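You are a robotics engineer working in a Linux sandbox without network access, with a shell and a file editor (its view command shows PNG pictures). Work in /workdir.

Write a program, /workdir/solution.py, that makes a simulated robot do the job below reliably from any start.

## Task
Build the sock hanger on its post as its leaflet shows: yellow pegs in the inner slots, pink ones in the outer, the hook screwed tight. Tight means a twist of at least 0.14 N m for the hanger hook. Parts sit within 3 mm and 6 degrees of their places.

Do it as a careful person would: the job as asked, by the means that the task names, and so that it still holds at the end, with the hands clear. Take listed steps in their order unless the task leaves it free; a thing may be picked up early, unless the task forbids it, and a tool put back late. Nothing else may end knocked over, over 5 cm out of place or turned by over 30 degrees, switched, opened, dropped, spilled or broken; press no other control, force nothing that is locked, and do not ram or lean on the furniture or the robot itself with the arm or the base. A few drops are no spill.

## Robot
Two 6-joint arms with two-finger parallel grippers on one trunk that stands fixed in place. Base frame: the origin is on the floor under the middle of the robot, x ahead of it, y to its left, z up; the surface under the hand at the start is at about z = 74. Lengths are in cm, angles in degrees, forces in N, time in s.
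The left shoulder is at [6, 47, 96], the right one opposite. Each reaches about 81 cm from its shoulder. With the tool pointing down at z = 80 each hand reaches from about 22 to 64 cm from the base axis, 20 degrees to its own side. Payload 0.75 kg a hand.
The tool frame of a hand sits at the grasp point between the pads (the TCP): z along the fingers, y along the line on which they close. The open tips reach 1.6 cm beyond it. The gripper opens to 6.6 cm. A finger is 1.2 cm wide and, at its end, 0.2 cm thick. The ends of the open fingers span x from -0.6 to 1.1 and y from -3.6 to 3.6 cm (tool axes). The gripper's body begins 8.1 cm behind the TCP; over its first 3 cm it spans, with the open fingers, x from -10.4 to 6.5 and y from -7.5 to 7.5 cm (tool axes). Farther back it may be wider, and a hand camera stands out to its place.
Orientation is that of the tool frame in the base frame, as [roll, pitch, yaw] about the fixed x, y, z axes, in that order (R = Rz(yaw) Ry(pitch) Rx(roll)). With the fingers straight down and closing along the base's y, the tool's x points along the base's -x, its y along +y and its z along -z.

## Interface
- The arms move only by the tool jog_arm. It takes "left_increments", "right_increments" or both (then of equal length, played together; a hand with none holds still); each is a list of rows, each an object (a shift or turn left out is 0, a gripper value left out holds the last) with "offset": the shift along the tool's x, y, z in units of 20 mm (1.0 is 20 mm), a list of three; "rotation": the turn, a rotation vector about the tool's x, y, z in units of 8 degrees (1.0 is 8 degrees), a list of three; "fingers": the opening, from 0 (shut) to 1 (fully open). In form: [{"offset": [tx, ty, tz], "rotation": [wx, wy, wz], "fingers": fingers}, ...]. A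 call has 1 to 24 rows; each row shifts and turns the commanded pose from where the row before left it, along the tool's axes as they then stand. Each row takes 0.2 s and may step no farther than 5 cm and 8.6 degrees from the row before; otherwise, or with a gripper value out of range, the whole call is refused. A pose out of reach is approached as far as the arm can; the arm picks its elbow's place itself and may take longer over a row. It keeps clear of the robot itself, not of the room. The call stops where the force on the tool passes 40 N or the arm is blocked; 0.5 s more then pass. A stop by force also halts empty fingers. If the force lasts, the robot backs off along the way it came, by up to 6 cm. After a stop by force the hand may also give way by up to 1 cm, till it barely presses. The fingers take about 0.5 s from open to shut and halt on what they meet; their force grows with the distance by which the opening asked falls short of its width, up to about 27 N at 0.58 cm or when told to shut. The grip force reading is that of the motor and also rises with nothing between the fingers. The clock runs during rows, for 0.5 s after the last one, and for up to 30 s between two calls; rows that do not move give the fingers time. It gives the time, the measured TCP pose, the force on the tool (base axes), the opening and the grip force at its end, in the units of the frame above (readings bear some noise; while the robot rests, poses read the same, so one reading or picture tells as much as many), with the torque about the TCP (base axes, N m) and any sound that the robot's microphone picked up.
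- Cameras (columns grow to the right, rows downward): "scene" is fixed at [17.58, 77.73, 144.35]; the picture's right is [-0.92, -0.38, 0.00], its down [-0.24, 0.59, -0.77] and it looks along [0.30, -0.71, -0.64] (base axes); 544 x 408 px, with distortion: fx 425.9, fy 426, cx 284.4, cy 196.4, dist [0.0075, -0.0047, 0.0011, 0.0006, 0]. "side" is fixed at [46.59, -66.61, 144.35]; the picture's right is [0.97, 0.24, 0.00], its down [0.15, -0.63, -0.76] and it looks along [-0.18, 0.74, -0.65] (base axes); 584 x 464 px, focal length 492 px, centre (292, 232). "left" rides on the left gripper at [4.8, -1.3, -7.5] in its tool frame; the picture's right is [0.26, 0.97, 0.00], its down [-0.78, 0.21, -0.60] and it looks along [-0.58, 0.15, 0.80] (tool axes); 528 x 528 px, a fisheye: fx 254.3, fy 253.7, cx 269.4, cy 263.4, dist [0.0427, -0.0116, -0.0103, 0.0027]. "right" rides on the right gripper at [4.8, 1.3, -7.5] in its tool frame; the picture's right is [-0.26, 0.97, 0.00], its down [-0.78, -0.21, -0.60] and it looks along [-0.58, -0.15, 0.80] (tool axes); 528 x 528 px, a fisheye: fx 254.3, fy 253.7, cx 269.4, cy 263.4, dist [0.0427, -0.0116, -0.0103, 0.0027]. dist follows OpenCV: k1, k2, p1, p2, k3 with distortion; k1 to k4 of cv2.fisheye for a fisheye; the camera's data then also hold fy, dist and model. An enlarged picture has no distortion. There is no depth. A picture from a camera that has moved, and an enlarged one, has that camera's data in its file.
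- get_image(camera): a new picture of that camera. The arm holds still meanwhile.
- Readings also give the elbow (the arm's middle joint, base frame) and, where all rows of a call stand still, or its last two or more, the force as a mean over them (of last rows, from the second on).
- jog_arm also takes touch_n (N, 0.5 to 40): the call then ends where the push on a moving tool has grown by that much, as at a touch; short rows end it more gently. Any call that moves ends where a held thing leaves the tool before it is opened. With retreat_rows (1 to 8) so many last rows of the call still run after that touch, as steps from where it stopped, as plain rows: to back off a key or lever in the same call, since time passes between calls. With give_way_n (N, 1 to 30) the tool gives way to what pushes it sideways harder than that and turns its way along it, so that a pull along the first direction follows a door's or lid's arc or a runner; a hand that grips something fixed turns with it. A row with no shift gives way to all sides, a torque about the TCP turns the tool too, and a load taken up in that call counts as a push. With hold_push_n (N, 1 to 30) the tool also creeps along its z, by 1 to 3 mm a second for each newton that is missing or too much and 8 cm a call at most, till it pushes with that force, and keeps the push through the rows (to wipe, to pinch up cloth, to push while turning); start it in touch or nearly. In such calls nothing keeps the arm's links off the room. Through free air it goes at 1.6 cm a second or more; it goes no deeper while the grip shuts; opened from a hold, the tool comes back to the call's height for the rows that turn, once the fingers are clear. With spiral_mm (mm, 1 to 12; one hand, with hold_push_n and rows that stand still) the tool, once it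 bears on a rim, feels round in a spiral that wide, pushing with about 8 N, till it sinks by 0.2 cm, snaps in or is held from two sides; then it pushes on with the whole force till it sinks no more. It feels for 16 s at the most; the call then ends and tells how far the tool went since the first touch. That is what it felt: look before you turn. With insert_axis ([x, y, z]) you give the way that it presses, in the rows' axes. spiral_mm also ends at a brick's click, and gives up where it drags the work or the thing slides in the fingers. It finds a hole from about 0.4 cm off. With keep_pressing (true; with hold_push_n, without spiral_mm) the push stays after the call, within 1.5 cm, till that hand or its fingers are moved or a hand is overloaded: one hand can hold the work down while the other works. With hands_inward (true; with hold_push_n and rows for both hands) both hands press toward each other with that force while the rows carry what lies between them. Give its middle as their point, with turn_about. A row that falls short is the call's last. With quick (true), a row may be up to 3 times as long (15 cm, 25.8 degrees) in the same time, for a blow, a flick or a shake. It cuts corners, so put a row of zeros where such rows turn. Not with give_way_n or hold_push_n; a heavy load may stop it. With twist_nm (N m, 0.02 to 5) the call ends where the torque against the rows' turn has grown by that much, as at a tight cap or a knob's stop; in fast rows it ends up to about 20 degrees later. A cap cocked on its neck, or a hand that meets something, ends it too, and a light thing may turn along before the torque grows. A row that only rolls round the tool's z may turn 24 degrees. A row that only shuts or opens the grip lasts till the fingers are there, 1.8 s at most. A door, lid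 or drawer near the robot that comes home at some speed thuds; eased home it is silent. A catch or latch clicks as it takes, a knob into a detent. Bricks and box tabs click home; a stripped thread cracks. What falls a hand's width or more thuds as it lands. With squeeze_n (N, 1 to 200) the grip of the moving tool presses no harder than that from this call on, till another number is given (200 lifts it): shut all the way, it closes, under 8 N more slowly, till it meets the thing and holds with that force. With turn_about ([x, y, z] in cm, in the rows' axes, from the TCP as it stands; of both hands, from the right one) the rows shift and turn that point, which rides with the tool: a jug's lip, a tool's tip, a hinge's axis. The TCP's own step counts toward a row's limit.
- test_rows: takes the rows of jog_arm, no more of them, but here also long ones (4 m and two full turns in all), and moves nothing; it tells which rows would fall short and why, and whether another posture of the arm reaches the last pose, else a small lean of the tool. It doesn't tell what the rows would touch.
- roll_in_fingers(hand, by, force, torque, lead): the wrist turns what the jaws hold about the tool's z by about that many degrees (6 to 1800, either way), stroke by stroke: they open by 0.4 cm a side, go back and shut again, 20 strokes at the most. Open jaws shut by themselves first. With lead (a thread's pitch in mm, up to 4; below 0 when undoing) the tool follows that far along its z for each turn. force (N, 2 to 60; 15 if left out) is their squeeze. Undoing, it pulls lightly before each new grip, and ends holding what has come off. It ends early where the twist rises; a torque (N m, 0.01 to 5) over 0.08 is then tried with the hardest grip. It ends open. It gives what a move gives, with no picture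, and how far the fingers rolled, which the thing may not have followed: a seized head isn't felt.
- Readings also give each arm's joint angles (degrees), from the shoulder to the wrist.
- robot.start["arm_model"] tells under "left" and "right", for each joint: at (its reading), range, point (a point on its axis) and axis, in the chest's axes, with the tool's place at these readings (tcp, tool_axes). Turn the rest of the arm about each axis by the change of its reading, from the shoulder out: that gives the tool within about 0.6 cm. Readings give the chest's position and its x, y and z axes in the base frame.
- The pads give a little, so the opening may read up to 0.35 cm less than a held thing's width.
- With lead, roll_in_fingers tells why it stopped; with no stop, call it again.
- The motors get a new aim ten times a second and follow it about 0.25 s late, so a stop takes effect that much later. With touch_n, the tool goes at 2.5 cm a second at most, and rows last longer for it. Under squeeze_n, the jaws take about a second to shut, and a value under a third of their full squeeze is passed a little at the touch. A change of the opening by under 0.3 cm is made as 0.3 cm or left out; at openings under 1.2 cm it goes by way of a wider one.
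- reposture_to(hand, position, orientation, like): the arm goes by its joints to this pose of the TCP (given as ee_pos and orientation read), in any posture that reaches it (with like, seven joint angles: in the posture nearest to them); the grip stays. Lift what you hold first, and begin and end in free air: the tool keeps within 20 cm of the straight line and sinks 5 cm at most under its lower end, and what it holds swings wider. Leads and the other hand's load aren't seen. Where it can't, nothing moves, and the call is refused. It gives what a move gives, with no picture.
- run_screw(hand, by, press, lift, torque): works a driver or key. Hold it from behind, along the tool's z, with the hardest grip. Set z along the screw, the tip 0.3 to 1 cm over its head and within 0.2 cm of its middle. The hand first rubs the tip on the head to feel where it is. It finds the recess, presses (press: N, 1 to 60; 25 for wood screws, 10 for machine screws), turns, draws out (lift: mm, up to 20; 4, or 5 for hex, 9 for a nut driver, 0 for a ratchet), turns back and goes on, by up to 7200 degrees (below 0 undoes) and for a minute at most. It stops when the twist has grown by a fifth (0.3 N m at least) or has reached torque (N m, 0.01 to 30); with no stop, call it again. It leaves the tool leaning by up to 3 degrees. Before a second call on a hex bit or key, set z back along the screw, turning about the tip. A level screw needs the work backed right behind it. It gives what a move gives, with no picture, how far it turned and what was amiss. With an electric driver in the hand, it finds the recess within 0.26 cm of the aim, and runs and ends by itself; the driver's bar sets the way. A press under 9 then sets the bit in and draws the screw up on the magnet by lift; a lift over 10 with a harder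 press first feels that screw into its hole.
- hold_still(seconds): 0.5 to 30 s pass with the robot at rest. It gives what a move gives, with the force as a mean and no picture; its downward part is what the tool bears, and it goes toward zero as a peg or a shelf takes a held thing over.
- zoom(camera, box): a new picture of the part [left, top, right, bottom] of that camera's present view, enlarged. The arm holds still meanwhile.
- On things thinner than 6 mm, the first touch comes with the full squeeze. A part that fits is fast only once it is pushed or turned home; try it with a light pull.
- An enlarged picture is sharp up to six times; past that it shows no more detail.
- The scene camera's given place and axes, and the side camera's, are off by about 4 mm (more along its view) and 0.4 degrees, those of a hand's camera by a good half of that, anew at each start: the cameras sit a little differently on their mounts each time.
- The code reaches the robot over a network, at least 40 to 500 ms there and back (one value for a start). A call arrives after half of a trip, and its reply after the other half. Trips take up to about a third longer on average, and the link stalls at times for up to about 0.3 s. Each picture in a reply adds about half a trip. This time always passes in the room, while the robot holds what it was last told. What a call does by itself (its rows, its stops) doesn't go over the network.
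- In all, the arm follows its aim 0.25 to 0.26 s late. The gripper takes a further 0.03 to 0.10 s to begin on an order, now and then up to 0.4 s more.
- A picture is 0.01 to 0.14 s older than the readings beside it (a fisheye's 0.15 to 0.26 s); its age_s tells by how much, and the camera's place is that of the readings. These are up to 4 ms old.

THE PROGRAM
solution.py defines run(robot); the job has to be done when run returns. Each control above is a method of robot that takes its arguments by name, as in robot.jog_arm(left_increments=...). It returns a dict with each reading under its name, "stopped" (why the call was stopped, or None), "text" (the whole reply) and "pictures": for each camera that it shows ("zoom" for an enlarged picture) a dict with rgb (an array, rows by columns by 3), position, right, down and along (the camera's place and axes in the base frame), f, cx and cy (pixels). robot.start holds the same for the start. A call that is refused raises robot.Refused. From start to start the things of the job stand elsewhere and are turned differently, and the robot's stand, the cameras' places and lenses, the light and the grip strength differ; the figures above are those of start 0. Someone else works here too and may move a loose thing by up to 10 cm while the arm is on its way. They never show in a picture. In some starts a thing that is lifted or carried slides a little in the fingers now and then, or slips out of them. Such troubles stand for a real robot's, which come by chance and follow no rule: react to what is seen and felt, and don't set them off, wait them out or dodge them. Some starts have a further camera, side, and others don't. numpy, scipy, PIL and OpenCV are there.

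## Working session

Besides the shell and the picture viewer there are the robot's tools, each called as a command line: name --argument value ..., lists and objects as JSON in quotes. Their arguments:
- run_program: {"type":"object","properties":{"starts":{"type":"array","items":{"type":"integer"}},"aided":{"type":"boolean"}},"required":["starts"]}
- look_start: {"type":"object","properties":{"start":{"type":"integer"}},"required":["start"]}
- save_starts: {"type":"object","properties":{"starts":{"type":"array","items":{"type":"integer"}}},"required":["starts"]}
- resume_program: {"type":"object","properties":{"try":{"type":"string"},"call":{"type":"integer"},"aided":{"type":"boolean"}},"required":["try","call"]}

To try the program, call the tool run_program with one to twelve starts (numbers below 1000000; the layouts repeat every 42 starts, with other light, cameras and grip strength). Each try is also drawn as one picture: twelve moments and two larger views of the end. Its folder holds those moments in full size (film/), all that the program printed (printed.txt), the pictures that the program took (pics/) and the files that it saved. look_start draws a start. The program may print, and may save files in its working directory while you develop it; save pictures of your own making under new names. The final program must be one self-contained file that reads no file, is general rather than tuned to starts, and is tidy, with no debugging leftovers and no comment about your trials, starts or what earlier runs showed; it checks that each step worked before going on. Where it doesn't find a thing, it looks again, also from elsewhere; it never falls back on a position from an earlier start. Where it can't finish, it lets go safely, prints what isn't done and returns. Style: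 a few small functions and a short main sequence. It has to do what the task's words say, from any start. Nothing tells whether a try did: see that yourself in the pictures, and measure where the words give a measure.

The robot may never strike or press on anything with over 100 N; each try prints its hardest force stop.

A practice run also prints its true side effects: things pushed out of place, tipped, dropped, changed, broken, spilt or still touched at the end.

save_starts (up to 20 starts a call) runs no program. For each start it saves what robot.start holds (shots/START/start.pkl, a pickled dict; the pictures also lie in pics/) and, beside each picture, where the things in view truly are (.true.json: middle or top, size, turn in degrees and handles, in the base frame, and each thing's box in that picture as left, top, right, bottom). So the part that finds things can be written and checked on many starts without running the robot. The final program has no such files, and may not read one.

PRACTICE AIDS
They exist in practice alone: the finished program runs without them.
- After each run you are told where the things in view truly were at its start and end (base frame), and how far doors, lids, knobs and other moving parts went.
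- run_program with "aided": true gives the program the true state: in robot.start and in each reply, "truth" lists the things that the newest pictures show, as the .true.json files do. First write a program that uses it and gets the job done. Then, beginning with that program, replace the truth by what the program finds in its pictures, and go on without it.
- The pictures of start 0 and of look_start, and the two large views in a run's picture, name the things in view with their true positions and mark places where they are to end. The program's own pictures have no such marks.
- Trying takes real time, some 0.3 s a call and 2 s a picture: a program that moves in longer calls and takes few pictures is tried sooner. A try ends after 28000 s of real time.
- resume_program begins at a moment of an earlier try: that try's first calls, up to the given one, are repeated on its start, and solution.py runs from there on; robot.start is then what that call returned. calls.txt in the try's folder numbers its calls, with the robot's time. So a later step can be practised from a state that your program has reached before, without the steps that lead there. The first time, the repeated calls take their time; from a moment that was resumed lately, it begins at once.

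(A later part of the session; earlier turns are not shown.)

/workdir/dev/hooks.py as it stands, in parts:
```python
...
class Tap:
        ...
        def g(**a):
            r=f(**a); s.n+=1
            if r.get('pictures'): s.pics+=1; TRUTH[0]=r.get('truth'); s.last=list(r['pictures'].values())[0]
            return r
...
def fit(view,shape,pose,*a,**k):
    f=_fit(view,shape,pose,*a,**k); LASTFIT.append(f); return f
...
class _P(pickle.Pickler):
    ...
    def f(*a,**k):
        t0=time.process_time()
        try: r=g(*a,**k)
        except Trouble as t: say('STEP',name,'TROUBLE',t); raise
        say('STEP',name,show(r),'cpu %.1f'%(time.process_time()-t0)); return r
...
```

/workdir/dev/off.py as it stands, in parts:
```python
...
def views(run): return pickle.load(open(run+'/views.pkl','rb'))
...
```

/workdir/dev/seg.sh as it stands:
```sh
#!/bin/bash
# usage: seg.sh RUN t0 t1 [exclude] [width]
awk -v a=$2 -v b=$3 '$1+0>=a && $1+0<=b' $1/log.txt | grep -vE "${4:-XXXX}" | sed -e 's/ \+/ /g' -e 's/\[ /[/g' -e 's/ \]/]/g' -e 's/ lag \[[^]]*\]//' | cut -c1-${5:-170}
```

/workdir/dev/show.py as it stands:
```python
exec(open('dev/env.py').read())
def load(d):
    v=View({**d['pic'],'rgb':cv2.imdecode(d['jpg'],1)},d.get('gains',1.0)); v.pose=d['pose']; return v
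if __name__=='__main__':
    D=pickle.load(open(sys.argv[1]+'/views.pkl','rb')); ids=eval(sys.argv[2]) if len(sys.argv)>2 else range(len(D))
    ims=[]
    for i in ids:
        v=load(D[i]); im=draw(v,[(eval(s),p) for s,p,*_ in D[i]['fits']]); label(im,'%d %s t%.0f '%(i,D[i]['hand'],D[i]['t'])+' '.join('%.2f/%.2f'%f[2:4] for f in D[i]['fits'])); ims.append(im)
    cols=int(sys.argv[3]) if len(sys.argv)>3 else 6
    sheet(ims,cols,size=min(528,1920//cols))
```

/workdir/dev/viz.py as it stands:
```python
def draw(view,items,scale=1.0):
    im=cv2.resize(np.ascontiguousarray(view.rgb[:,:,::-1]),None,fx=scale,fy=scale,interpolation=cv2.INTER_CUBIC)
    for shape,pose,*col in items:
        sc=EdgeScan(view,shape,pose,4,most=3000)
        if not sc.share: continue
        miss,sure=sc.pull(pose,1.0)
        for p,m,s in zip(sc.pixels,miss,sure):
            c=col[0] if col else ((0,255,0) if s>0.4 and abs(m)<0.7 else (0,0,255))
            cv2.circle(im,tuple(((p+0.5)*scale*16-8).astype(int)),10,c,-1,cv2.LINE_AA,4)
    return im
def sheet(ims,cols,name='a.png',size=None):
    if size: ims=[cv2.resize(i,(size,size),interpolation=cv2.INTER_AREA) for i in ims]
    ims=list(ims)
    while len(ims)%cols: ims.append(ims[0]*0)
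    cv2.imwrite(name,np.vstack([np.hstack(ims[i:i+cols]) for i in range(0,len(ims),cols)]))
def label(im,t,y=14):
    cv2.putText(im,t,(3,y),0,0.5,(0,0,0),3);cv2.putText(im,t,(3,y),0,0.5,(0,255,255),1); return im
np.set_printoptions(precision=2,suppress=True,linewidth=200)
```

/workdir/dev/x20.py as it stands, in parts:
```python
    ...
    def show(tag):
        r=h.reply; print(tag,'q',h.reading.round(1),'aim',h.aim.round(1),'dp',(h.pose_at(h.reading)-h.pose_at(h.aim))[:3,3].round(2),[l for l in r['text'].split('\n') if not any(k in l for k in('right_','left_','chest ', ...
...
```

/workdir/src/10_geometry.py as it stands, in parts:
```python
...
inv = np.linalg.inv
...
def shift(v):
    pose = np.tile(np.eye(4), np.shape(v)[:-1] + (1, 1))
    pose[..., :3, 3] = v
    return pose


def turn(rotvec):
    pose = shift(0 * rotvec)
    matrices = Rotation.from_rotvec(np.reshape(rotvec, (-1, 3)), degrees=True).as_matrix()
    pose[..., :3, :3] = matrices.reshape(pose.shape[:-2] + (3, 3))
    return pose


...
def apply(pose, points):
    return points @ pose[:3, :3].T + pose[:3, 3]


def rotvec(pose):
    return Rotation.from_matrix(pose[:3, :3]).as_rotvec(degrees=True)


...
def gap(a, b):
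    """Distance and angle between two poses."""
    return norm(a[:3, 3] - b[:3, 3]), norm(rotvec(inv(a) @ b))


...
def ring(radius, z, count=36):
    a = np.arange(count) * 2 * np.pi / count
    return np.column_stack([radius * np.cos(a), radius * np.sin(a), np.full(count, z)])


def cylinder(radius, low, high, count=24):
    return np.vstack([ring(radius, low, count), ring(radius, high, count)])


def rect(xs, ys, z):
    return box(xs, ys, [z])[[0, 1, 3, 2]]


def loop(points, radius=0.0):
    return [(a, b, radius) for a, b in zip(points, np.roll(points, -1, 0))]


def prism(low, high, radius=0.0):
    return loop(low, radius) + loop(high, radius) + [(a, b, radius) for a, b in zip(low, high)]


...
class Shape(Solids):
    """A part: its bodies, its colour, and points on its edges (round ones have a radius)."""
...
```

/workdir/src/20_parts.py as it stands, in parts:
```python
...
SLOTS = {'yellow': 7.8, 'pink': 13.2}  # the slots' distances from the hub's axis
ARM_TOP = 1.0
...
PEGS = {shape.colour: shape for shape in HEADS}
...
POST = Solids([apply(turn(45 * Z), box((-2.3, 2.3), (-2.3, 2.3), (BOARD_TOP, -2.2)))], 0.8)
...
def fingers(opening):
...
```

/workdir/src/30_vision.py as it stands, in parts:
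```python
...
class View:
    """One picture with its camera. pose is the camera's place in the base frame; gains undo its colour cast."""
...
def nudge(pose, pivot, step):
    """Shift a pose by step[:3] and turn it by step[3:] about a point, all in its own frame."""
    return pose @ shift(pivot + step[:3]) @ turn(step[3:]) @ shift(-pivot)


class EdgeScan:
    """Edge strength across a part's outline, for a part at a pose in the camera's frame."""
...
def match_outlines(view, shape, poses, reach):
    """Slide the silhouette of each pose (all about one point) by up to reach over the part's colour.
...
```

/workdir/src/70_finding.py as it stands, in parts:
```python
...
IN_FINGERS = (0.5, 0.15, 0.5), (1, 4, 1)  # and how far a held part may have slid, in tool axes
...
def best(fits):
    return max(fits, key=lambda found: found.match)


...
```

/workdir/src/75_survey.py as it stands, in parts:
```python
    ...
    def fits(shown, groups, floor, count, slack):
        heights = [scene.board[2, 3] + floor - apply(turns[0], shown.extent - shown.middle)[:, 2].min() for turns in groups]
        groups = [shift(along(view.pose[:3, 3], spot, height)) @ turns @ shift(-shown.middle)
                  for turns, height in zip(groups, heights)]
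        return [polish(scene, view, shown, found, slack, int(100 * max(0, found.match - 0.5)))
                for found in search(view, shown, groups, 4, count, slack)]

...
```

View /workdir/a.png

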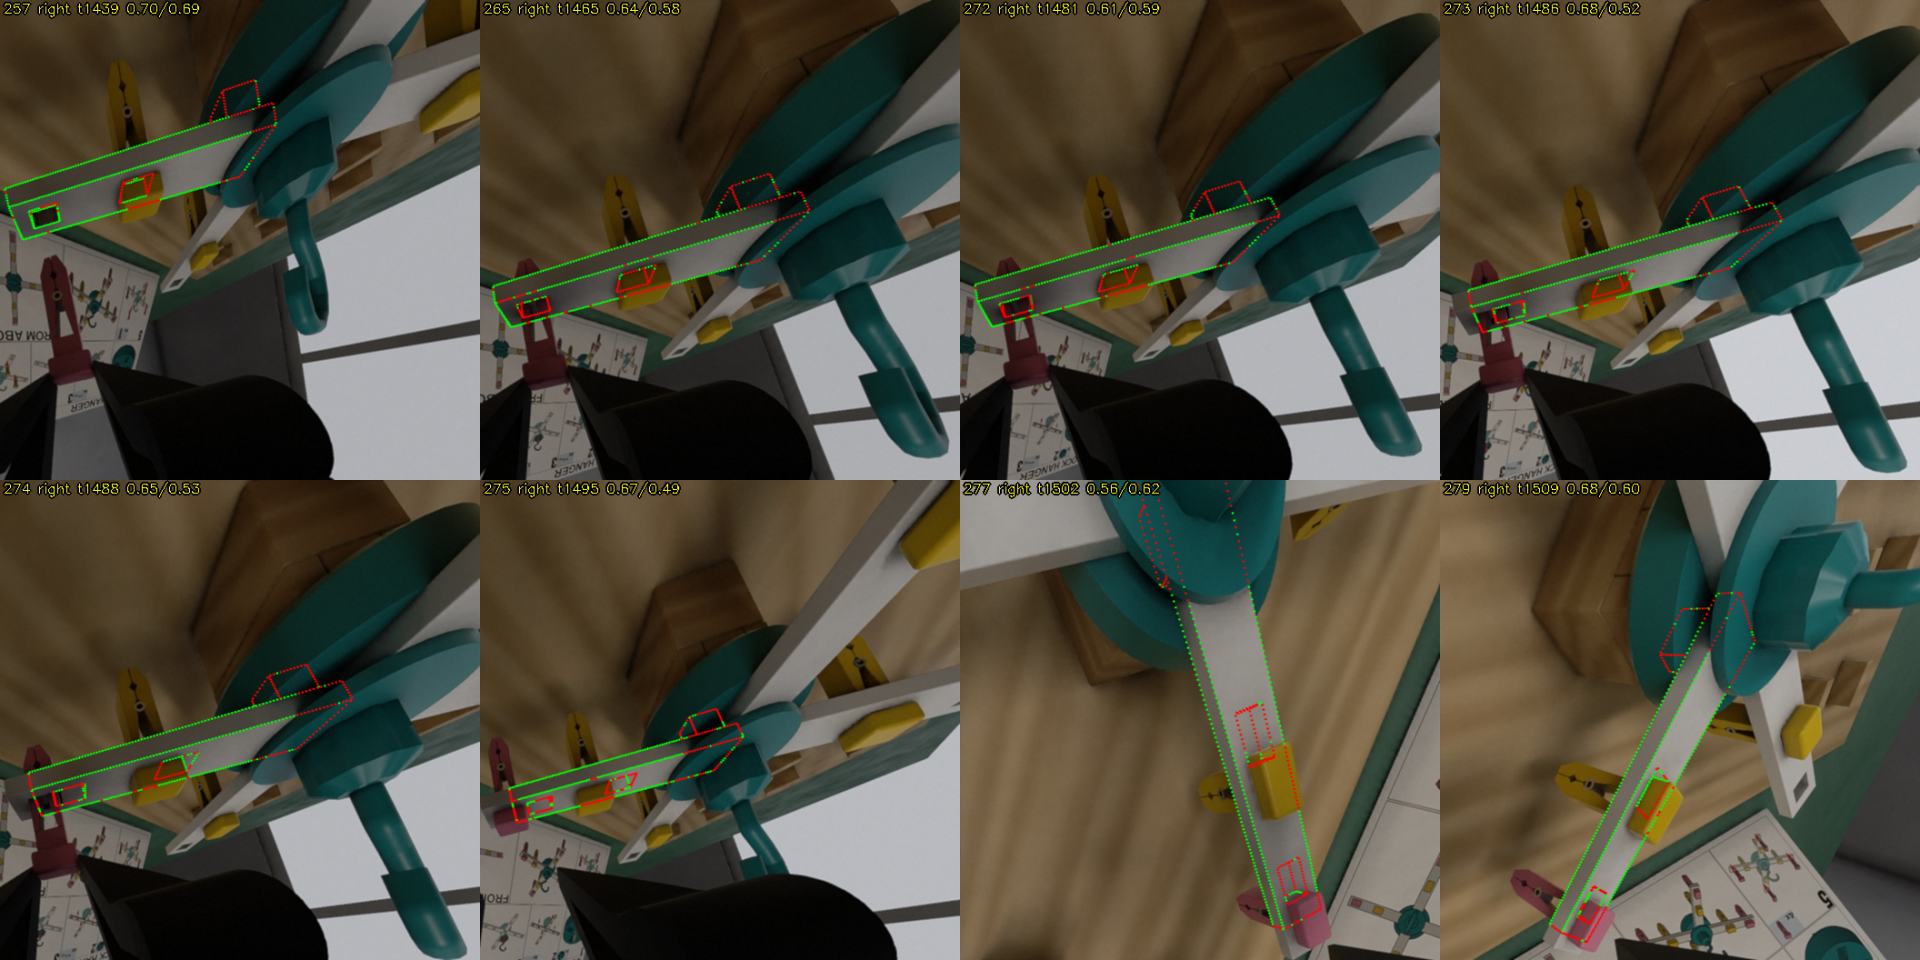

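```bash
cd /workdir && cat dev/env.py; cat dev/ed.py; cat > dev/c14.py <<'EOF'
# along-axis error of seated-arm fits: old shape against arm + hub + hook disc
exec(open('dev/show.py').read().split("if __name__")[0])
import re,time
np.set_printoptions(precision=2,suppress=True,linewidth=200)
def spoke(nut):
    bodies=ARM.corners+[cylinder(3.6,-2.2,0),cylinder(2.8,1,1.6)]+[cylinder(1.3,1.6,3.55)]*nut
    edges=[]
    length, width, slot, height = (1.3, 15.0), (-1.1, 1.1), (-0.57, 0.57), (0, ARM_TOP)
    for xs,ys in [(length,width)]+[((r-.83,r+.83),slot) for r in SLOTS.values()]: edges+=prism(rect(xs,ys,0),rect(xs,ys,1))
    for r,z0,z1 in ((3.6,-2.2,0),(2.8,1,1.6)): edges+=loop(ring(r,z0,72))+loop(ring(r,z1,72))+[(z0*Z,z1*Z,r)]
    return Shape('hanger',bodies,edges)
SPOKE=spoke(1)
_m=View.mask
def mask(self,c):
    if c=='hanger':
        if c not in self.masks: self.masks[c]=np.maximum(_m(self,'white'),_m(self,'teal'))
        return self.masks[c]
    return _m(self,c)
View.mask=mask
rng=np.random.default_rng(0)
def multi(view,shape,guess):
    slack=(0.5,2.5); fits=[fit(view,shape,guess,slack,span) for span in (6,12,24)]
    for span in (8,12,24)*4:
        step=np.concatenate([rng.normal(0,0.6*s,3) for s in slack])
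        fits.append(fit(view,shape,guess,slack,span,start=nudge(best(fits).pose if span==8 else guess,shape.middle,step)))
    return best(fits)
out=[]
for r in sys.argv[2:]:
    D=pickle.load(open(r+'/views.pkl','rb')); n=0
    for i in range(1,len(D)):
        a,b=D[i-1],D[i]
        if not(a['fits'] and b['fits'] and a['fits'][0][0].startswith('PEGS') and b['fits'][0][0]=='ARM' and a['hand']==b['hand'] and a['t']==b['t'] and b['fits'][0][4] is not None): continue
        sh=eval(a['fits'][0][0]); peg=inv(b['pose'])@a['pose']@a['fits'][0][1]; arm=b['fits'][0][1]
        tip=apply(inv(arm)@peg,-5.8*Z)
        if tip[2]>-0.9 or abs(tip[0]-SLOTS[sh.colour])>0.6: continue
        v=load(b); res=[]
        true=arm@shift((tip[0]-SLOTS[sh.colour])*X)
        guess=nudge(true,ARM.middle,np.r_[rng.normal(0,float(sys.argv[1]),3),rng.normal(0,1,3)])
        base=[(fingers(round(b['opening'],1)),inv(b['mount']),0.06),(sh,peg,0),(POST,guess@turn(45*Z),0)]+[(ARM,guess@turn(k*90*Z),0) for k in (1,2,3)]
        if sh.colour=='pink': base+=[(PEGS['yellow'],guess@turn(k*90*Z)@shift([7.8,0,1]),0) for k in range(4)]
        for shape,extra in ((ARM,[(HUB,guess,0),(HOOK,guess@shift(Z),0)]),(SPOKE,[])):
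            v.screens=base+extra; t0=time.process_time(); f=multi(v,shape,guess); t=apply(inv(f.pose)@peg,-5.8*Z)
            res+=[t[0]-SLOTS[sh.colour],t[1],t[2]-tip[2],rotvec(inv(arm)@f.pose)[2],f.match,f.share,time.process_time()-t0]
        out.append(res)
        if abs(res[0])>0.3 or abs(res[7])>0.3 or res[11]<0.58: print(r[5:],i,sh.colour,np.array(res[:7]),np.array(res[7:]))
o=np.array(out); print(len(o))
for k in (0,7): print('x y dz yaw',np.percentile(abs(o[:,k:k+4]),[50,90,100],axis=0).T.ravel(),'mean',o[:,k:k+4].mean(0),'match',np.percentile(o[:,k+4],[0,10,50]),'cpu',o[:,k+6].mean())
EOF
(python dev/c14.py 0.3 runs/047_start{219,210,221,234,300,301} > /tmp/o1 2>&1 &  python dev/c14.py 0.3 runs/047_start{302,303,304,305,306,307} > /tmp/o2 2>&1; wait); cat /tmp/o1 /tmp/o2
```

```text
import glob,pickle,time,json,sys
for f in sorted(glob.glob('src/*.py'))+['dev/viz.py']: exec(compile(open(f).read(),f,'exec'))
def P(r,h):
    T=shift(r[h+'_ee_pos']); T[:3,:3]=Rotation.from_euler('xyz',r[h+'_orientation'],degrees=True).as_matrix(); return T
def sub(f,a,b,n=1):
    f='/workdir/src/'+[x for x in __import__('os').listdir('/workdir/src') if x.startswith(f)][0] if f[0].isdigit() else f
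    s=open(f).read(); assert s.count(a)>=1,(f,a); open(f,'w').write(s.replace(a,b) if n==0 else s.replace(a,b,n))
047_start219 231 yellow [-0.56  0.13 -0.05  0.01  0.73  0.64  0.45] [-0.56  0.11 -0.04 -0.1   0.74  0.57  0.46]
047_start221 209 yellow [-0.46  0.1  -0.13  0.04  0.81  0.63  0.41] [-0.46  0.1  -0.15  0.03  0.8   0.44  0.48]
047_start221 228 yellow [-0.58 -0.07  0.11  0.87  0.81  0.09  0.28] [ 0.07 -0.14 -0.04  0.22  0.77  0.16  0.46]
047_start221 323 pink [ 0.16  0.05  0.28 -1.35  0.8   0.07  0.36] [ 0.33 -0.05  0.02 -0.78  0.75  0.13  0.5 ]
047_start234 200 yellow [-0.36  0.08 -0.03  0.07  0.77  0.66  0.39] [-0.34  0.07 -0.08  0.05  0.77  0.47  0.5 ]
047_start234 219 yellow [-0.61 -0.07 -0.    0.12  0.79  0.18  0.32] [ 0.1  -0.14 -0.07 -0.3   0.77  0.22  0.42]
047_start301 209 yellow [-0.5   0.11 -0.02  0.04  0.78  0.65  0.41] [-0.48  0.07 -0.06 -0.05  0.76  0.44  0.49]
41
x y dz yaw [0.09 0.46 0.61 0.07 0.17 0.32 0.03 0.11 0.28 0.16 0.51 1.35] mean [-0.11  0.01  0.01 -0.03] match [0.66 0.72 0.78] cpu 0.43463017731707326
x y dz yaw [0.07 0.33 0.56 0.1  0.18 0.23 0.11 0.15 0.29 0.23 0.67 1.76] mean [-0.01 -0.01 -0.1  -0.11] match [0.6  0.69 0.75] cpu 0.5107563488048776
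047_start302 205 yellow [-0.34  0.11 -0.01  0.02  0.81  0.68  0.48] [-0.34  0.1  -0.01 -0.02  0.81  0.5   0.49]
047_start302 224 yellow [ 0.55 -0.21 -0.01  0.38  0.74  0.17  0.35] [ 0.04 -0.16  0.03  0.16  0.76  0.21  0.42]
047_start302 328 pink [ 0.69 -0.16 -0.15 -0.08  0.65  0.14  0.4 ] [ 0.1  -0.08 -0.05 -0.09  0.7   0.22  0.51]
047_start303 220 yellow [-0.44  0.17 -0.02  0.04  0.81  0.67  0.43] [-0.43  0.16 -0.04 -0.03  0.79  0.53  0.52]
047_start304 198 yellow [-0.34  0.11 -0.03  0.02  0.81  0.63  0.41] [-0.33  0.11 -0.04 -0.01  0.79  0.46  0.52]
047_start304 217 yellow [ 0.52 -0.13  0.04 -0.1   0.76  0.19  0.32] [ 0.04 -0.15  0.03  0.25  0.73  0.23  0.39]
047_start304 255 pink [-0.06  0.11  0.14 -0.49  0.68  0.68  0.52] [ 0.8  -0.01  0.08 -2.81  0.46  0.78  0.57]
047_start304 314 pink [-0.41 -0.08 -0.02 -0.5   0.76  0.09  0.38] [ 0.11 -0.12 -0.17 -0.83  0.7   0.15  0.49]
047_start305 223 yellow [-0.35  0.14 -0.04  0.03  0.81  0.67  0.38] [-0.33  0.11 -0.08 -0.07  0.8   0.46  0.5 ]
42
x y dz yaw [0.1  0.41 0.69 0.08 0.19 0.3  0.03 0.1  0.18 0.16 0.57 1.1 ] mean [-0.03  0.01  0.02 -0.05] match [0.65 0.71 0.77] cpu 0.439750441952381
x y dz yaw [0.08 0.32 0.8  0.1  0.18 0.37 0.09 0.15 0.2  0.2  0.85 2.81] mean [ 0.01 -0.   -0.08 -0.15] match [0.46 0.7  0.76] cpu 0.5012760337142856
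```

```bash
cd /workdir && cat > dev/c15.py <<'EOF'
exec(open('dev/c14.py').read().split('out=[]')[0])
BARE=copy.copy(SPOKE); k=(abs(SPOKE.points[:,1])<1.11)&(SPOKE.points[:,0]>3.7)|((abs(abs(SPOKE.points[:,1])-1.1)<1e-6)&(SPOKE.points[:,0]>1))
BARE.points,BARE.tangents,BARE.radii=SPOKE.points[k],SPOKE.tangents[k],SPOKE.radii[k]
out=[]; ims=[]
for r in sys.argv[2:]:
    D=pickle.load(open(r+'/views.pkl','rb')); n=0
    for i in range(1,len(D)):
        a,b=D[i-1],D[i]
        if not(a['fits'] and b['fits'] and a['fits'][0][0].startswith('PEGS') and b['fits'][0][0]=='ARM' and a['hand']==b['hand'] and a['t']==b['t'] and b['fits'][0][4] is not None) or b['t']>1800: continue
        sh=eval(a['fits'][0][0]); peg=inv(b['pose'])@a['pose']@a['fits'][0][1]; arm=b['fits'][0][1]
        v=load(b); guess=b['fits'][0][4]; slot=np.array([SLOTS[sh.colour],0,1])
        v.screens=[(fingers(round(b['opening'],1)),inv(b['mount']),0.06),(sh,peg,0),(POST,guess@turn(45*Z),0)]+[(ARM,guess@turn(k*90*Z),0) for k in (1,2,3)]
        if sh.colour=='pink': v.screens+=[(PEGS['yellow'],guess@turn(k*90*Z)@shift([7.8,0,1]),0) for k in range(4)]
        f=multi(v,SPOKE,guess); g=best(fit(v,BARE,f.pose,((0.03,0.3,0.3),2.5),s) for s in (6,12,24))
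        d=[apply(inv(arm)@x.pose,slot)-slot for x in (f,g)]
        out.append([*d[0],*d[1],rotvec(inv(arm)@f.pose)[2],rotvec(inv(arm)@g.pose)[2],f.match,g.match,b['fits'][0][2],f.share,g.share])
        if abs(d[1]).max()>0.25 or f.match<0.58:
            print(r[5:],i,sh.colour[0],np.array(out[-1]))
o=np.array(out); print(len(o)); print(np.percentile(o,[1,10,50,90,99],axis=0))
EOF
(timeout 550 python dev/c15.py 0 runs/047_start{219,210,221,234,300,301} > /tmp/o1 2>&1 &  timeout 550 python dev/c15.py 0 runs/047_start{302,303,304,305,306,307} > /tmp/o2 2>&1; wait); cat /tmp/o1 /tmp/o2
```

```text
047_start219 210 y [-0.31  0.41  0.2  -0.3   0.34  0.16  0.43  1.04  0.72  0.75  0.76  0.9   0.92]
047_start219 212 y [-0.4   0.34  0.27 -0.4   0.28  0.23  0.9   1.44  0.74  0.77  0.77  0.9   0.91]
047_start219 227 y [-0.31  0.01 -0.03 -0.31 -0.    0.02 -0.19 -0.    0.69  0.73  0.75  0.63  0.66]
047_start219 229 y [-0.31  0.01 -0.04 -0.3  -0.    0.03 -0.15  0.01  0.69  0.71  0.75  0.64  0.69]
047_start219 305 p [ 0.74 -0.21  0.16  0.75 -0.12  0.11 -0.11 -0.14  0.67  0.61  0.63  0.85  0.87]
047_start219 307 p [ 0.36 -0.02 -0.02  0.34  0.35 -0.34  1.2   2.37  0.61  0.55  0.58  0.83  0.85]
047_start219 309 p [ 0.62 -0.02 -0.01  0.62  0.13 -0.13  1.68  1.54  0.62  0.56  0.57  0.83  0.87]
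047_start219 311 p [ 0.32  0.02 -0.04  0.3   0.29 -0.27  2.71  3.08  0.62  0.56  0.57  0.84  0.87]
047_start219 313 p [ 0.57 -0.32 -1.08  0.57 -0.25 -1.13 -1.22 -2.07  0.65  0.58  0.29  0.84  0.87]
047_start219 315 p [-0.35  0.71  0.43 -0.35  0.75  0.47  4.63  6.1   0.33  0.25  0.54  0.83  0.84]
047_start219 317 p [-0.06 -0.15  0.13 -0.06 -0.05  0.04  1.04  0.68  0.48  0.58  0.55  0.9   0.89]
047_start219 319 p [ 0.57  0.08 -0.09  0.57  0.09 -0.08  3.76  2.86  0.64  0.61  0.58  0.92  0.89]
047_start219 321 p [-0.58 -0.26 -0.1  -0.59 -0.37 -0.08 -3.08 -3.27  0.48  0.32  0.37  0.2   0.25]
047_start219 323 p [-0.08 -0.21  0.24 -0.08 -0.22  0.26  0.47  0.23  0.66  0.6   0.61  0.91  0.89]
047_start210 331 p [0.08 0.17 0.31 0.07 0.18 0.33 0.36 0.33 0.76 0.8  0.77 0.12 0.09]
047_start210 337 p [-0.1   0.18  0.33 -0.1   0.18  0.31  1.3   1.15  0.77  0.66  0.79  0.12  0.1 ]
047_start221 226 y [0.26 0.02 0.04 0.27 0.   0.01 0.14 0.2  0.78 0.78 0.8  0.16 0.12]
047_start234 215 y [0.36 0.04 0.06 0.36 0.05 0.07 0.79 0.59 0.75 0.71 0.72 0.14 0.11]
047_start301 239 p [-0.15 -0.3   0.32 -0.14 -0.28  0.29 -0.44 -0.02  0.77  0.77  0.78  0.81  0.74]
047_start301 243 p [-0.13 -0.22  0.32 -0.13 -0.23  0.32 -0.22 -0.68  0.75  0.79  0.81  0.78  0.71]
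266
[[-0.32 -0.26 -0.16 -0.32 -0.24 -0.23 -1.28 -1.44  0.56  0.56  0.54  0.09  0.1 ]
 [-0.09 -0.12 -0.01 -0.09 -0.08 -0.02 -0.63 -0.57  0.69  0.7   0.72  0.13  0.17]
 [-0.03  0.01  0.11 -0.02  0.    0.04 -0.04 -0.08  0.77  0.79  0.79  0.77  0.8 ]
 [ 0.02  0.14  0.17  0.02  0.06  0.13  0.49  0.23  0.8   0.81  0.81  0.87  0.97]
 [ 0.57  0.26  0.32  0.57  0.31  0.32  2.04  2.54  0.83  0.83  0.83  0.95  1.  ]]
047_start302 241 p [-0.19 -0.4   0.32 -0.18 -0.38  0.31 -0.19 -0.49  0.72  0.75  0.78  0.82  0.76]
047_start302 324 p [ 0.12 -0.15 -0.22  0.12 -0.18 -0.26 -0.59 -0.76  0.68  0.77  0.62  0.13  0.09]
047_start303 287 p [-0.31 -0.    0.12 -0.31 -0.    0.11 -0.29 -0.11  0.72  0.72  0.76  0.38  0.46]
047_start304 310 p [-0.7  -0.01 -0.07 -0.7  -0.   -0.03  0.16 -0.03  0.76  0.79  0.8   0.13  0.14]
047_start304 312 p [-0.48  0.05  0.16 -0.48  0.04  0.12 -0.55 -0.62  0.7   0.69  0.75  0.15  0.11]
047_start304 314 p [-0.54  0.06  0.19 -0.54  0.04  0.11 -0.83 -0.87  0.69  0.72  0.78  0.16  0.11]
047_start305 181 y [-0.36 -0.28  0.22 -0.35 -0.16  0.13 -0.48 -2.17  0.59  0.7   0.7   0.76  0.9 ]
047_start305 338 p [ 0.57 -0.01 -0.03  0.57 -0.   -0.01 -0.5  -0.51  0.72  0.68  0.75  0.22  0.18]
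265
[[-0.4  -0.25 -0.19 -0.4  -0.2  -0.1  -1.75 -1.24  0.63  0.66  0.66  0.1   0.09]
 [-0.1  -0.13 -0.   -0.1  -0.09 -0.01 -0.7  -0.61  0.71  0.72  0.73  0.15  0.19]
 [-0.03  0.    0.09 -0.02 -0.    0.03 -0.05 -0.05  0.77  0.78  0.78  0.76  0.82]
 [ 0.    0.13  0.17  0.    0.05  0.11  0.4   0.17  0.8   0.82  0.81  0.86  0.96]
 [ 0.08  0.28  0.22  0.08  0.18  0.2   1.09  0.55  0.83  0.84  0.83  0.93  1.  ]]
```

```bash
cd /workdir && cat > dev/c16.py <<'EOF'
exec(open('dev/show.py').read().split("if __name__")[0])
np.set_printoptions(precision=2,suppress=True,linewidth=200)
D=pickle.load(open('runs/047_start306/views.pkl','rb')); sh=PEGS['yellow']; rng=np.random.default_rng(0)
true=D[232]['fits'][0][1]
for i in (232,233,235,236,238,239,241):
    v=load(D[i]); v.screens=[(fingers(round(D[i]['opening'],1)),inv(D[i]['mount']),0.06)]
    axes=(inv(D[i]['mount']@true))[:3,:3]
    t=best(fit(v,sh,true,IN_FINGERS,s,axes) for s in (6,12,24)); w=fit(v,sh,D[i]['fits'][0][1],IN_FINGERS,6,axes)
    print(i,*['m %.2f s %.2f n %d col %.2f gap %.0f |'%(f.match,f.share,len(EdgeScan(v,sh,f.pose,3,9999).points),match_outlines(v,sh,[f.pose],0)[0],gap(f.pose,true)[1]) for f in (t,w)])
EOF
python dev/c16.py
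```

```text
232 m 0.76 s 0.78 n 182 col 3.49 gap 0 | m 0.76 s 0.78 n 182 col 3.49 gap 0 |
233 m 0.65 s 0.78 n 181 col 0.71 gap 0 | m 0.84 s 0.56 n 66 col 3.36 gap 23 |
235 m 0.64 s 0.78 n 182 col 0.62 gap 0 | m 0.83 s 0.56 n 66 col 3.39 gap 23 |
236 m 0.73 s 0.78 n 179 col 2.26 gap 0 | m 0.83 s 0.66 n 75 col 2.97 gap 23 |
238 m 0.72 s 0.78 n 179 col 2.52 gap 0 | m 0.83 s 0.66 n 75 col 3.02 gap 23 |
239 m 0.59 s 0.78 n 180 col 0.72 gap 0 | m 0.77 s 0.74 n 87 col 3.29 gap 23 |
241 m 0.59 s 0.79 n 180 col 0.76 gap 0 | m 0.80 s 0.74 n 87 col 3.46 gap 23 |
```

```bash
cd /workdir && bash dev/seg.sh runs/047_start210 1020 1122 " [lr] [0-9]+ +(q|\{)|YAW" 200; bash dev/seg.sh runs/047_start300 150 420 " [lr] [0-9]+ +q|YAW|FIT" 260 | grep -vE "LOOK" | tail -42
```

```text
1021.0 LOOK 198 right call 547
1021.0 locate PEGS['yellow'] n 15 m 0.69 s 0.79 mid [36.82 16.13 93.38] moved [0.06 0.06 0.15] [-1. 1.5 -0.1] 
1026.1 LOOK 199 left call 550
1026.1 locate PEGS['yellow'] n 27 m 0.64 s 0.81 mid [36.2 15.76 92.56] moved [-0.59 -0.32 -0.78] [1.2 -1.6 -1.7] 
1029.4 LOOK 200 left call 552
1029.4 locate PEGS['yellow'] n 27 m 0.65 s 0.86 mid [36.07 15.91 92.29] moved [-0.12 0.14 -0.27] [1.6 3.4 -7.4] 
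1044.2 LOOK 201 left call 561
1044.2 locate PEGS['yellow'] n 27 m 0.55 s 0.81 mid [35.51 15.84 92.56] moved [-0.66 0.06 0.33] [-1.1 4.6 6.6] REJECTED
1044.2 STEP hand_over None cpu 3.0
1044.2 STEP choose PEGS['yellow'] [36.2 15.8 92.2] | l tip[-0.4 0. -2.7] z[-0.8 0. -0.6] x[-0.6 0. 0.8] w1.0 | cost 4.1 seat [45.1 11.6 83.2] entry [0. 1. 0.] cpu 1.3
1049.0 LOOK 202 left call 563
1049.0 locate PEGS['yellow'] n 27 m 0.52 s 0.79 mid [45.03 13.65 92.38] moved [-0.28 0.37 0.29] [4.7 -2.2 1.] REJECTED
1053.3 STEP insert TROUBLE the yellow peg isn't made out in the fingers
1053.3 LOOK 203 left call 567
1053.3 locate PEGS['yellow'] n 27 m 0.53 s 0.79 mid [45.06 13.58 92.52] moved [-0.25 0.4 0.3] [6.1 -3.8 0.6] REJECTED
1060.4 LOOK 204 left call 569
1060.4 locate PEGS['yellow'] n 27 m 0.53 s 0.71 mid [30.88 38.17 110.06] moved [-0.29 0.25 0.59] [-2.8 1. 1.5] REJECTED
1069.6 TEXT ['left_mean force: [0.91, -0.18, 1.62]', 'right_mean force: [0.69, 0.47, 0.23]', "left joints allow a turn about the tool's z of: [30.0, -320.0]"]
1073.8 STEP put_down None cpu 0.3
1079.7 LOOK 205 left call 577
1079.7 LOOK 206 left call 578
1079.7 IDENT 206 PEGS['yellow'] m 0.67 s 0.74 [38.85 25.64 75.61] tilt 96 OK true (array([-0.45, 0.14, -0.19]), 86) cpu 0.9
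1079.7 STEP survey None cpu 1.8
1079.7 STEP recover None cpu 4.3
1079.7 STEP choose PEGS['yellow'] [38.9 25.6 76.3] | l tip[0.4 0. 0.4] z[0.9 0. -0.5] x[0.5 0. 0.9] w1.4 | cost 4.1 seat [45.1 11.6 83.2] entry [-0. -1. -0.] cpu 1.9
1093.2 LOOK 207 left call 584
1093.2 locate PEGS['yellow'] n 27 m 0.50 s 0.92 mid [38.78 25.38 76.53] moved [-0.07 -0.25 0.19] [-1.9 1.5 -0.5] 
1097.6 LOOK 208 left call 587
1097.6 locate PEGS['yellow'] n 27 m 0.46 s 0.92 mid [38.97 25.36 76.37] moved [0.19 -0.02 -0.15] [1.1 -1.2 -0.1] REJECTED
1104.7 LOOK 209 left call 592
1104.7 locate PEGS['yellow'] n 27 m 0.48 s 0.33 mid [39.09 25.21 80.56] moved [0.3 -0.03 -0.11] [-0.6 -2.1 1.6] REJECTED
1104.7 STEP pick_up None cpu 2.1
1104.7 STEP choose PEGS['yellow'] [38.8 25.2 80.7] | l tip[0.4 0. 0.4] z[0.9 0. -0.5] x[0.5 0. 0.9] w1.4 | cost 4.0 seat [45.1 11.6 83.2] entry [-0. -1. -0.] cpu 1.3
1115.1 LOOK 210 left call 596
1115.1 locate PEGS['yellow'] n 27 m 0.57 s 0.20 mid [45.14 11.87 90.46] moved [-0.23 -1.31 -1.38] [-25.1 18.4 -14.1] REJECTED
1119.2 STEP insert TROUBLE the yellow peg isn't made out in the fingers
1119.2 LOOK 211 left call 600
1119.2 locate PEGS['yellow'] n 27 m 0.56 s 0.22 mid [44.89 11.62 90.24] moved [-0.4 -1.66 -1.35] [-31.5 21.3 -13.8] REJECTED
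 332.4 locate ARM n 15 m 0.76 s 0.70 mid [53.24 7.99 78.68] moved [-0.14 -0.04 -0.01] [-0. 1. -0.4] 
 332.4 STEP pick_up None cpu 3.6
 332.4 STEP choose ARM [53.3 8. 78.7] | l tip[2.6 -0. 0.5] z[0.5 0. -0.9] x[-0.9 -0. -0.5] w2.2 | cost 0.1 seat [50.9 -5.2 83.8] entry [-1. -1. 0.] cpu 0.3
 339.0 locate ARM n 15 m 0.71 s 0.72 mid [49.18 -4.97 90.13] moved [-0.02 -0.04 -0.01] [-0.3 0.3 -0.] 
 339.0 locate HUB n 15 m 0.82 s 1.00 mid [45.1 0.57 84.46] moved [-0.03 -0.03 0.03] [0.3 0. 0.2] 
 343.4 locate ARM n 15 m 0.69 s 0.71 mid [50.83 -5.55 87.97] moved [-0.03 -0. -0.01] [-0. 0. 0.2] 
 343.4 locate HUB n 15 m 0.82 s 0.99 mid [45.11 0.58 84.48] moved [0.01 0.01 0.02] [0.2 0.1 0.1] 
 347.2 locate ARM n 15 m 0.66 s 0.70 mid [50.67 -5.2 87.3] moved [-0.04 0.02 -0.04] [0. -0. 0.1] 
 347.2 locate HUB n 15 m 0.81 s 0.97 mid [45.09 0.61 84.43] moved [-0.02 0.02 -0.04] [0.2 0.1 0.2] 
 352.2 locate ARM n 15 m 0.69 s 0.64 mid [50.32 -5.3 86.46] moved [-0.07 0.02 -0.02] [0.1 0.1 0.1] 
 352.2 locate HUB n 15 m 0.80 s 0.94 mid [44.92 0.6 84.49] moved [-0.17 -0. 0.05] [0. -2.1 0.1] 
 356.8 locate ARM n 15 m 0.73 s 0.59 mid [50.66 -5.11 84.65] moved [-0.11 0.03 -0.01] [0.2 -0.1 0.] 
 356.8 locate HUB n 15 m 0.80 s 0.92 mid [44.85 0.71 84.51] moved [-0.07 0.11 0.02] [-1.7 -2.9 0.1] 
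 356.8 STEP enter True cpu 1.6
 359.8 locate ARM n 15 m 0.72 s 0.56 mid [50.69 -5.14 84.21] moved [-0.16 0.1 -0.09] [1.5 1. 0.5] 
 359.8 locate HUB n 15 m 0.80 s 0.88 mid [45.01 0.57 84.48] moved [0.16 -0.14 -0.03] [0.3 -0.3 0.4] 
 359.8 STEP push True cpu 0.8
 365.3 locate HUB n 15 m 0.83 s 0.92 mid [45.25 0.44 84.47] moved [0.24 -0.14 -0.] [2.5 2.5 0.] 
 365.3 STEP inspect 0.06826917565289436 cpu 0.8
 365.3 STEP insert None cpu 5.5
 365.3 STEP truth [('hanger arm', [51.1, -4.9, 83.4], 6)]
 365.3 CHECKPOINT 189 arm
 365.3 STEP choose ARM [37.2 27.7 76.9] | l tip[12.8 -0.4 0.5] z[-0.7 -0.7 0.] x[0.7 -0.7 0.] w1.0 > r tip[2.6 0. 0.4] z[0.5 0. -0.9] x[-0.9 0. -0.5] w2.2 | cost 0.0 seat [51.1 6.2 83.9] entry [-1. -1. 0.] cpu 2.1
 373.5 locate ARM n 27 m 0.71 s 0.92 mid [37.22 27.82 75.73] moved [-0. 0.16 -1.2] [0. -9.2 1.6] 
 377.5 locate ARM n 27 m 0.67 s 0.63 mid [37.42 27.9 76.23] moved [0.2 0.08 0.51] [-18.1 -1.7 3.2] 
 377.5 STEP pick_up TROUBLE the left hand can't go straight there
 377.5 STEP survey None cpu 0.0
 377.5 STEP recover None cpu 0.0
 377.5 STEP choose ARM [37.4 27.9 76.2] | l tip[14.3 -0.9 0.5] z[0. -1. 0.] x[1. 0. 0.] w1.0 > r tip[2.6 0. 0.4] z[0.5 0. -0.9] x[-0.9 0. -0.5] w2.2 | cost 0.0 seat [51.1 6.2 83.9] entry [-1. 1. 0.] cpu 2.1
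 388.5 locate ARM n 15 m 0.70 s 0.92 mid [37.37 28.02 76.21] moved [-0.05 0.13 -0.03] [0.1 -0.4 0.7] 
 391.7 locate ARM n 15 m 0.69 s 0.93 mid [37.53 28.06 76.21] moved [0.16 0.04 0.01] [0. 0.3 0.7] 
 394.1 TEXT ["left joints allow a turn about the tool's z of: [160.0, -180.0]", 'stops so far: 1, the hardest at 53 N', 'stopped in row 3 (left hand): the force on the tool passed its limit at 53 N (the readings are from after the stop); the commanded pose is 
 394.1 STEP pick_up TROUBLE the left hand was stopped: stopped in row 3 (left hand): the force on the tool passed its limit at 53 N (the readings are from after the stop); the commanded pose is now the measured one
 394.1 STEP survey None cpu 0.0
 394.1 STEP recover None cpu 0.0
 394.1 STEP choose ARM [37.5 28.1 76.2] | l tip[2.1 -0.4 -1.1] z[0. -1. 0.3] x[0. -0.3 -1.] w1.6 > r tip[2.6 0. 0.4] z[0.5 0. -0.9] x[-0.9 0. -0.5] w2.2 | cost 0.2 seat [51.1 6.2 83.9] entry [-1. 1. 0.] cpu 1.9
 403.0 locate ARM n 27 m 0.63 s 0.87 mid [37.6 28.5 76.23] moved [0.07 0.44 0.01] [0.1 1.1 1.3] REJECTED
 403.0 STEP pick_up TROUBLE the arm isn't where it was
 410.7 IDENT 84 ARM m 0.80 s 1.00 [37.22 30.29 75.57] tilt 72 OK true (array([0.12, -0.31, -0.23]), 72) cpu 3.8
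 410.7 STEP survey None cpu 5.1
 410.7 STEP recover None cpu 5.1
 410.7 STEP choose ARM [37.2 30.3 75.9] | l tip[10.3 -0.7 0.5] z[-0.3 -1. 0.] x[1. -0.3 0.] w1.0 > r tip[2.6 0. 0.4] z[0.5 0. -0.9] x[-0.9 0. -0.5] w2.2 | cost 0.1 seat [51.1 6.2 83.9] entry [-1. 1. 0.] cpu 2.1
```

```bash
cd /workdir && cat > dev/c17.py <<'EOF'
exec(open('dev/show.py').read().split("if __name__")[0])
ims=[]
for a in sys.argv[1:]:
    r,ids=a.split(':'); D=pickle.load(open('runs/'+r+'/views.pkl','rb'))
    for i in eval('['+ids+']'):
        v=load(D[i]); s,p,m,sh,_=D[i]['fits'][0]; im=draw(v,[(eval(s),p)]); label(im,'%d m%.2f gains %s'%(i,m,np.round(D[i].get('gains',1),2))); ims.append(im)
        w=np.clip(v.image-12,0,255).astype(np.uint8); k=(v.mask(eval(s).colour)*255).astype(np.uint8); ims.append(np.ascontiguousarray(np.dstack([k,k,k])//2+w//2))
sheet(ims,6,size=320)
EOF
python dev/c17.py 047_start210:199,200,201,202,204,207,208,209,210
```

```text
(no output)
```

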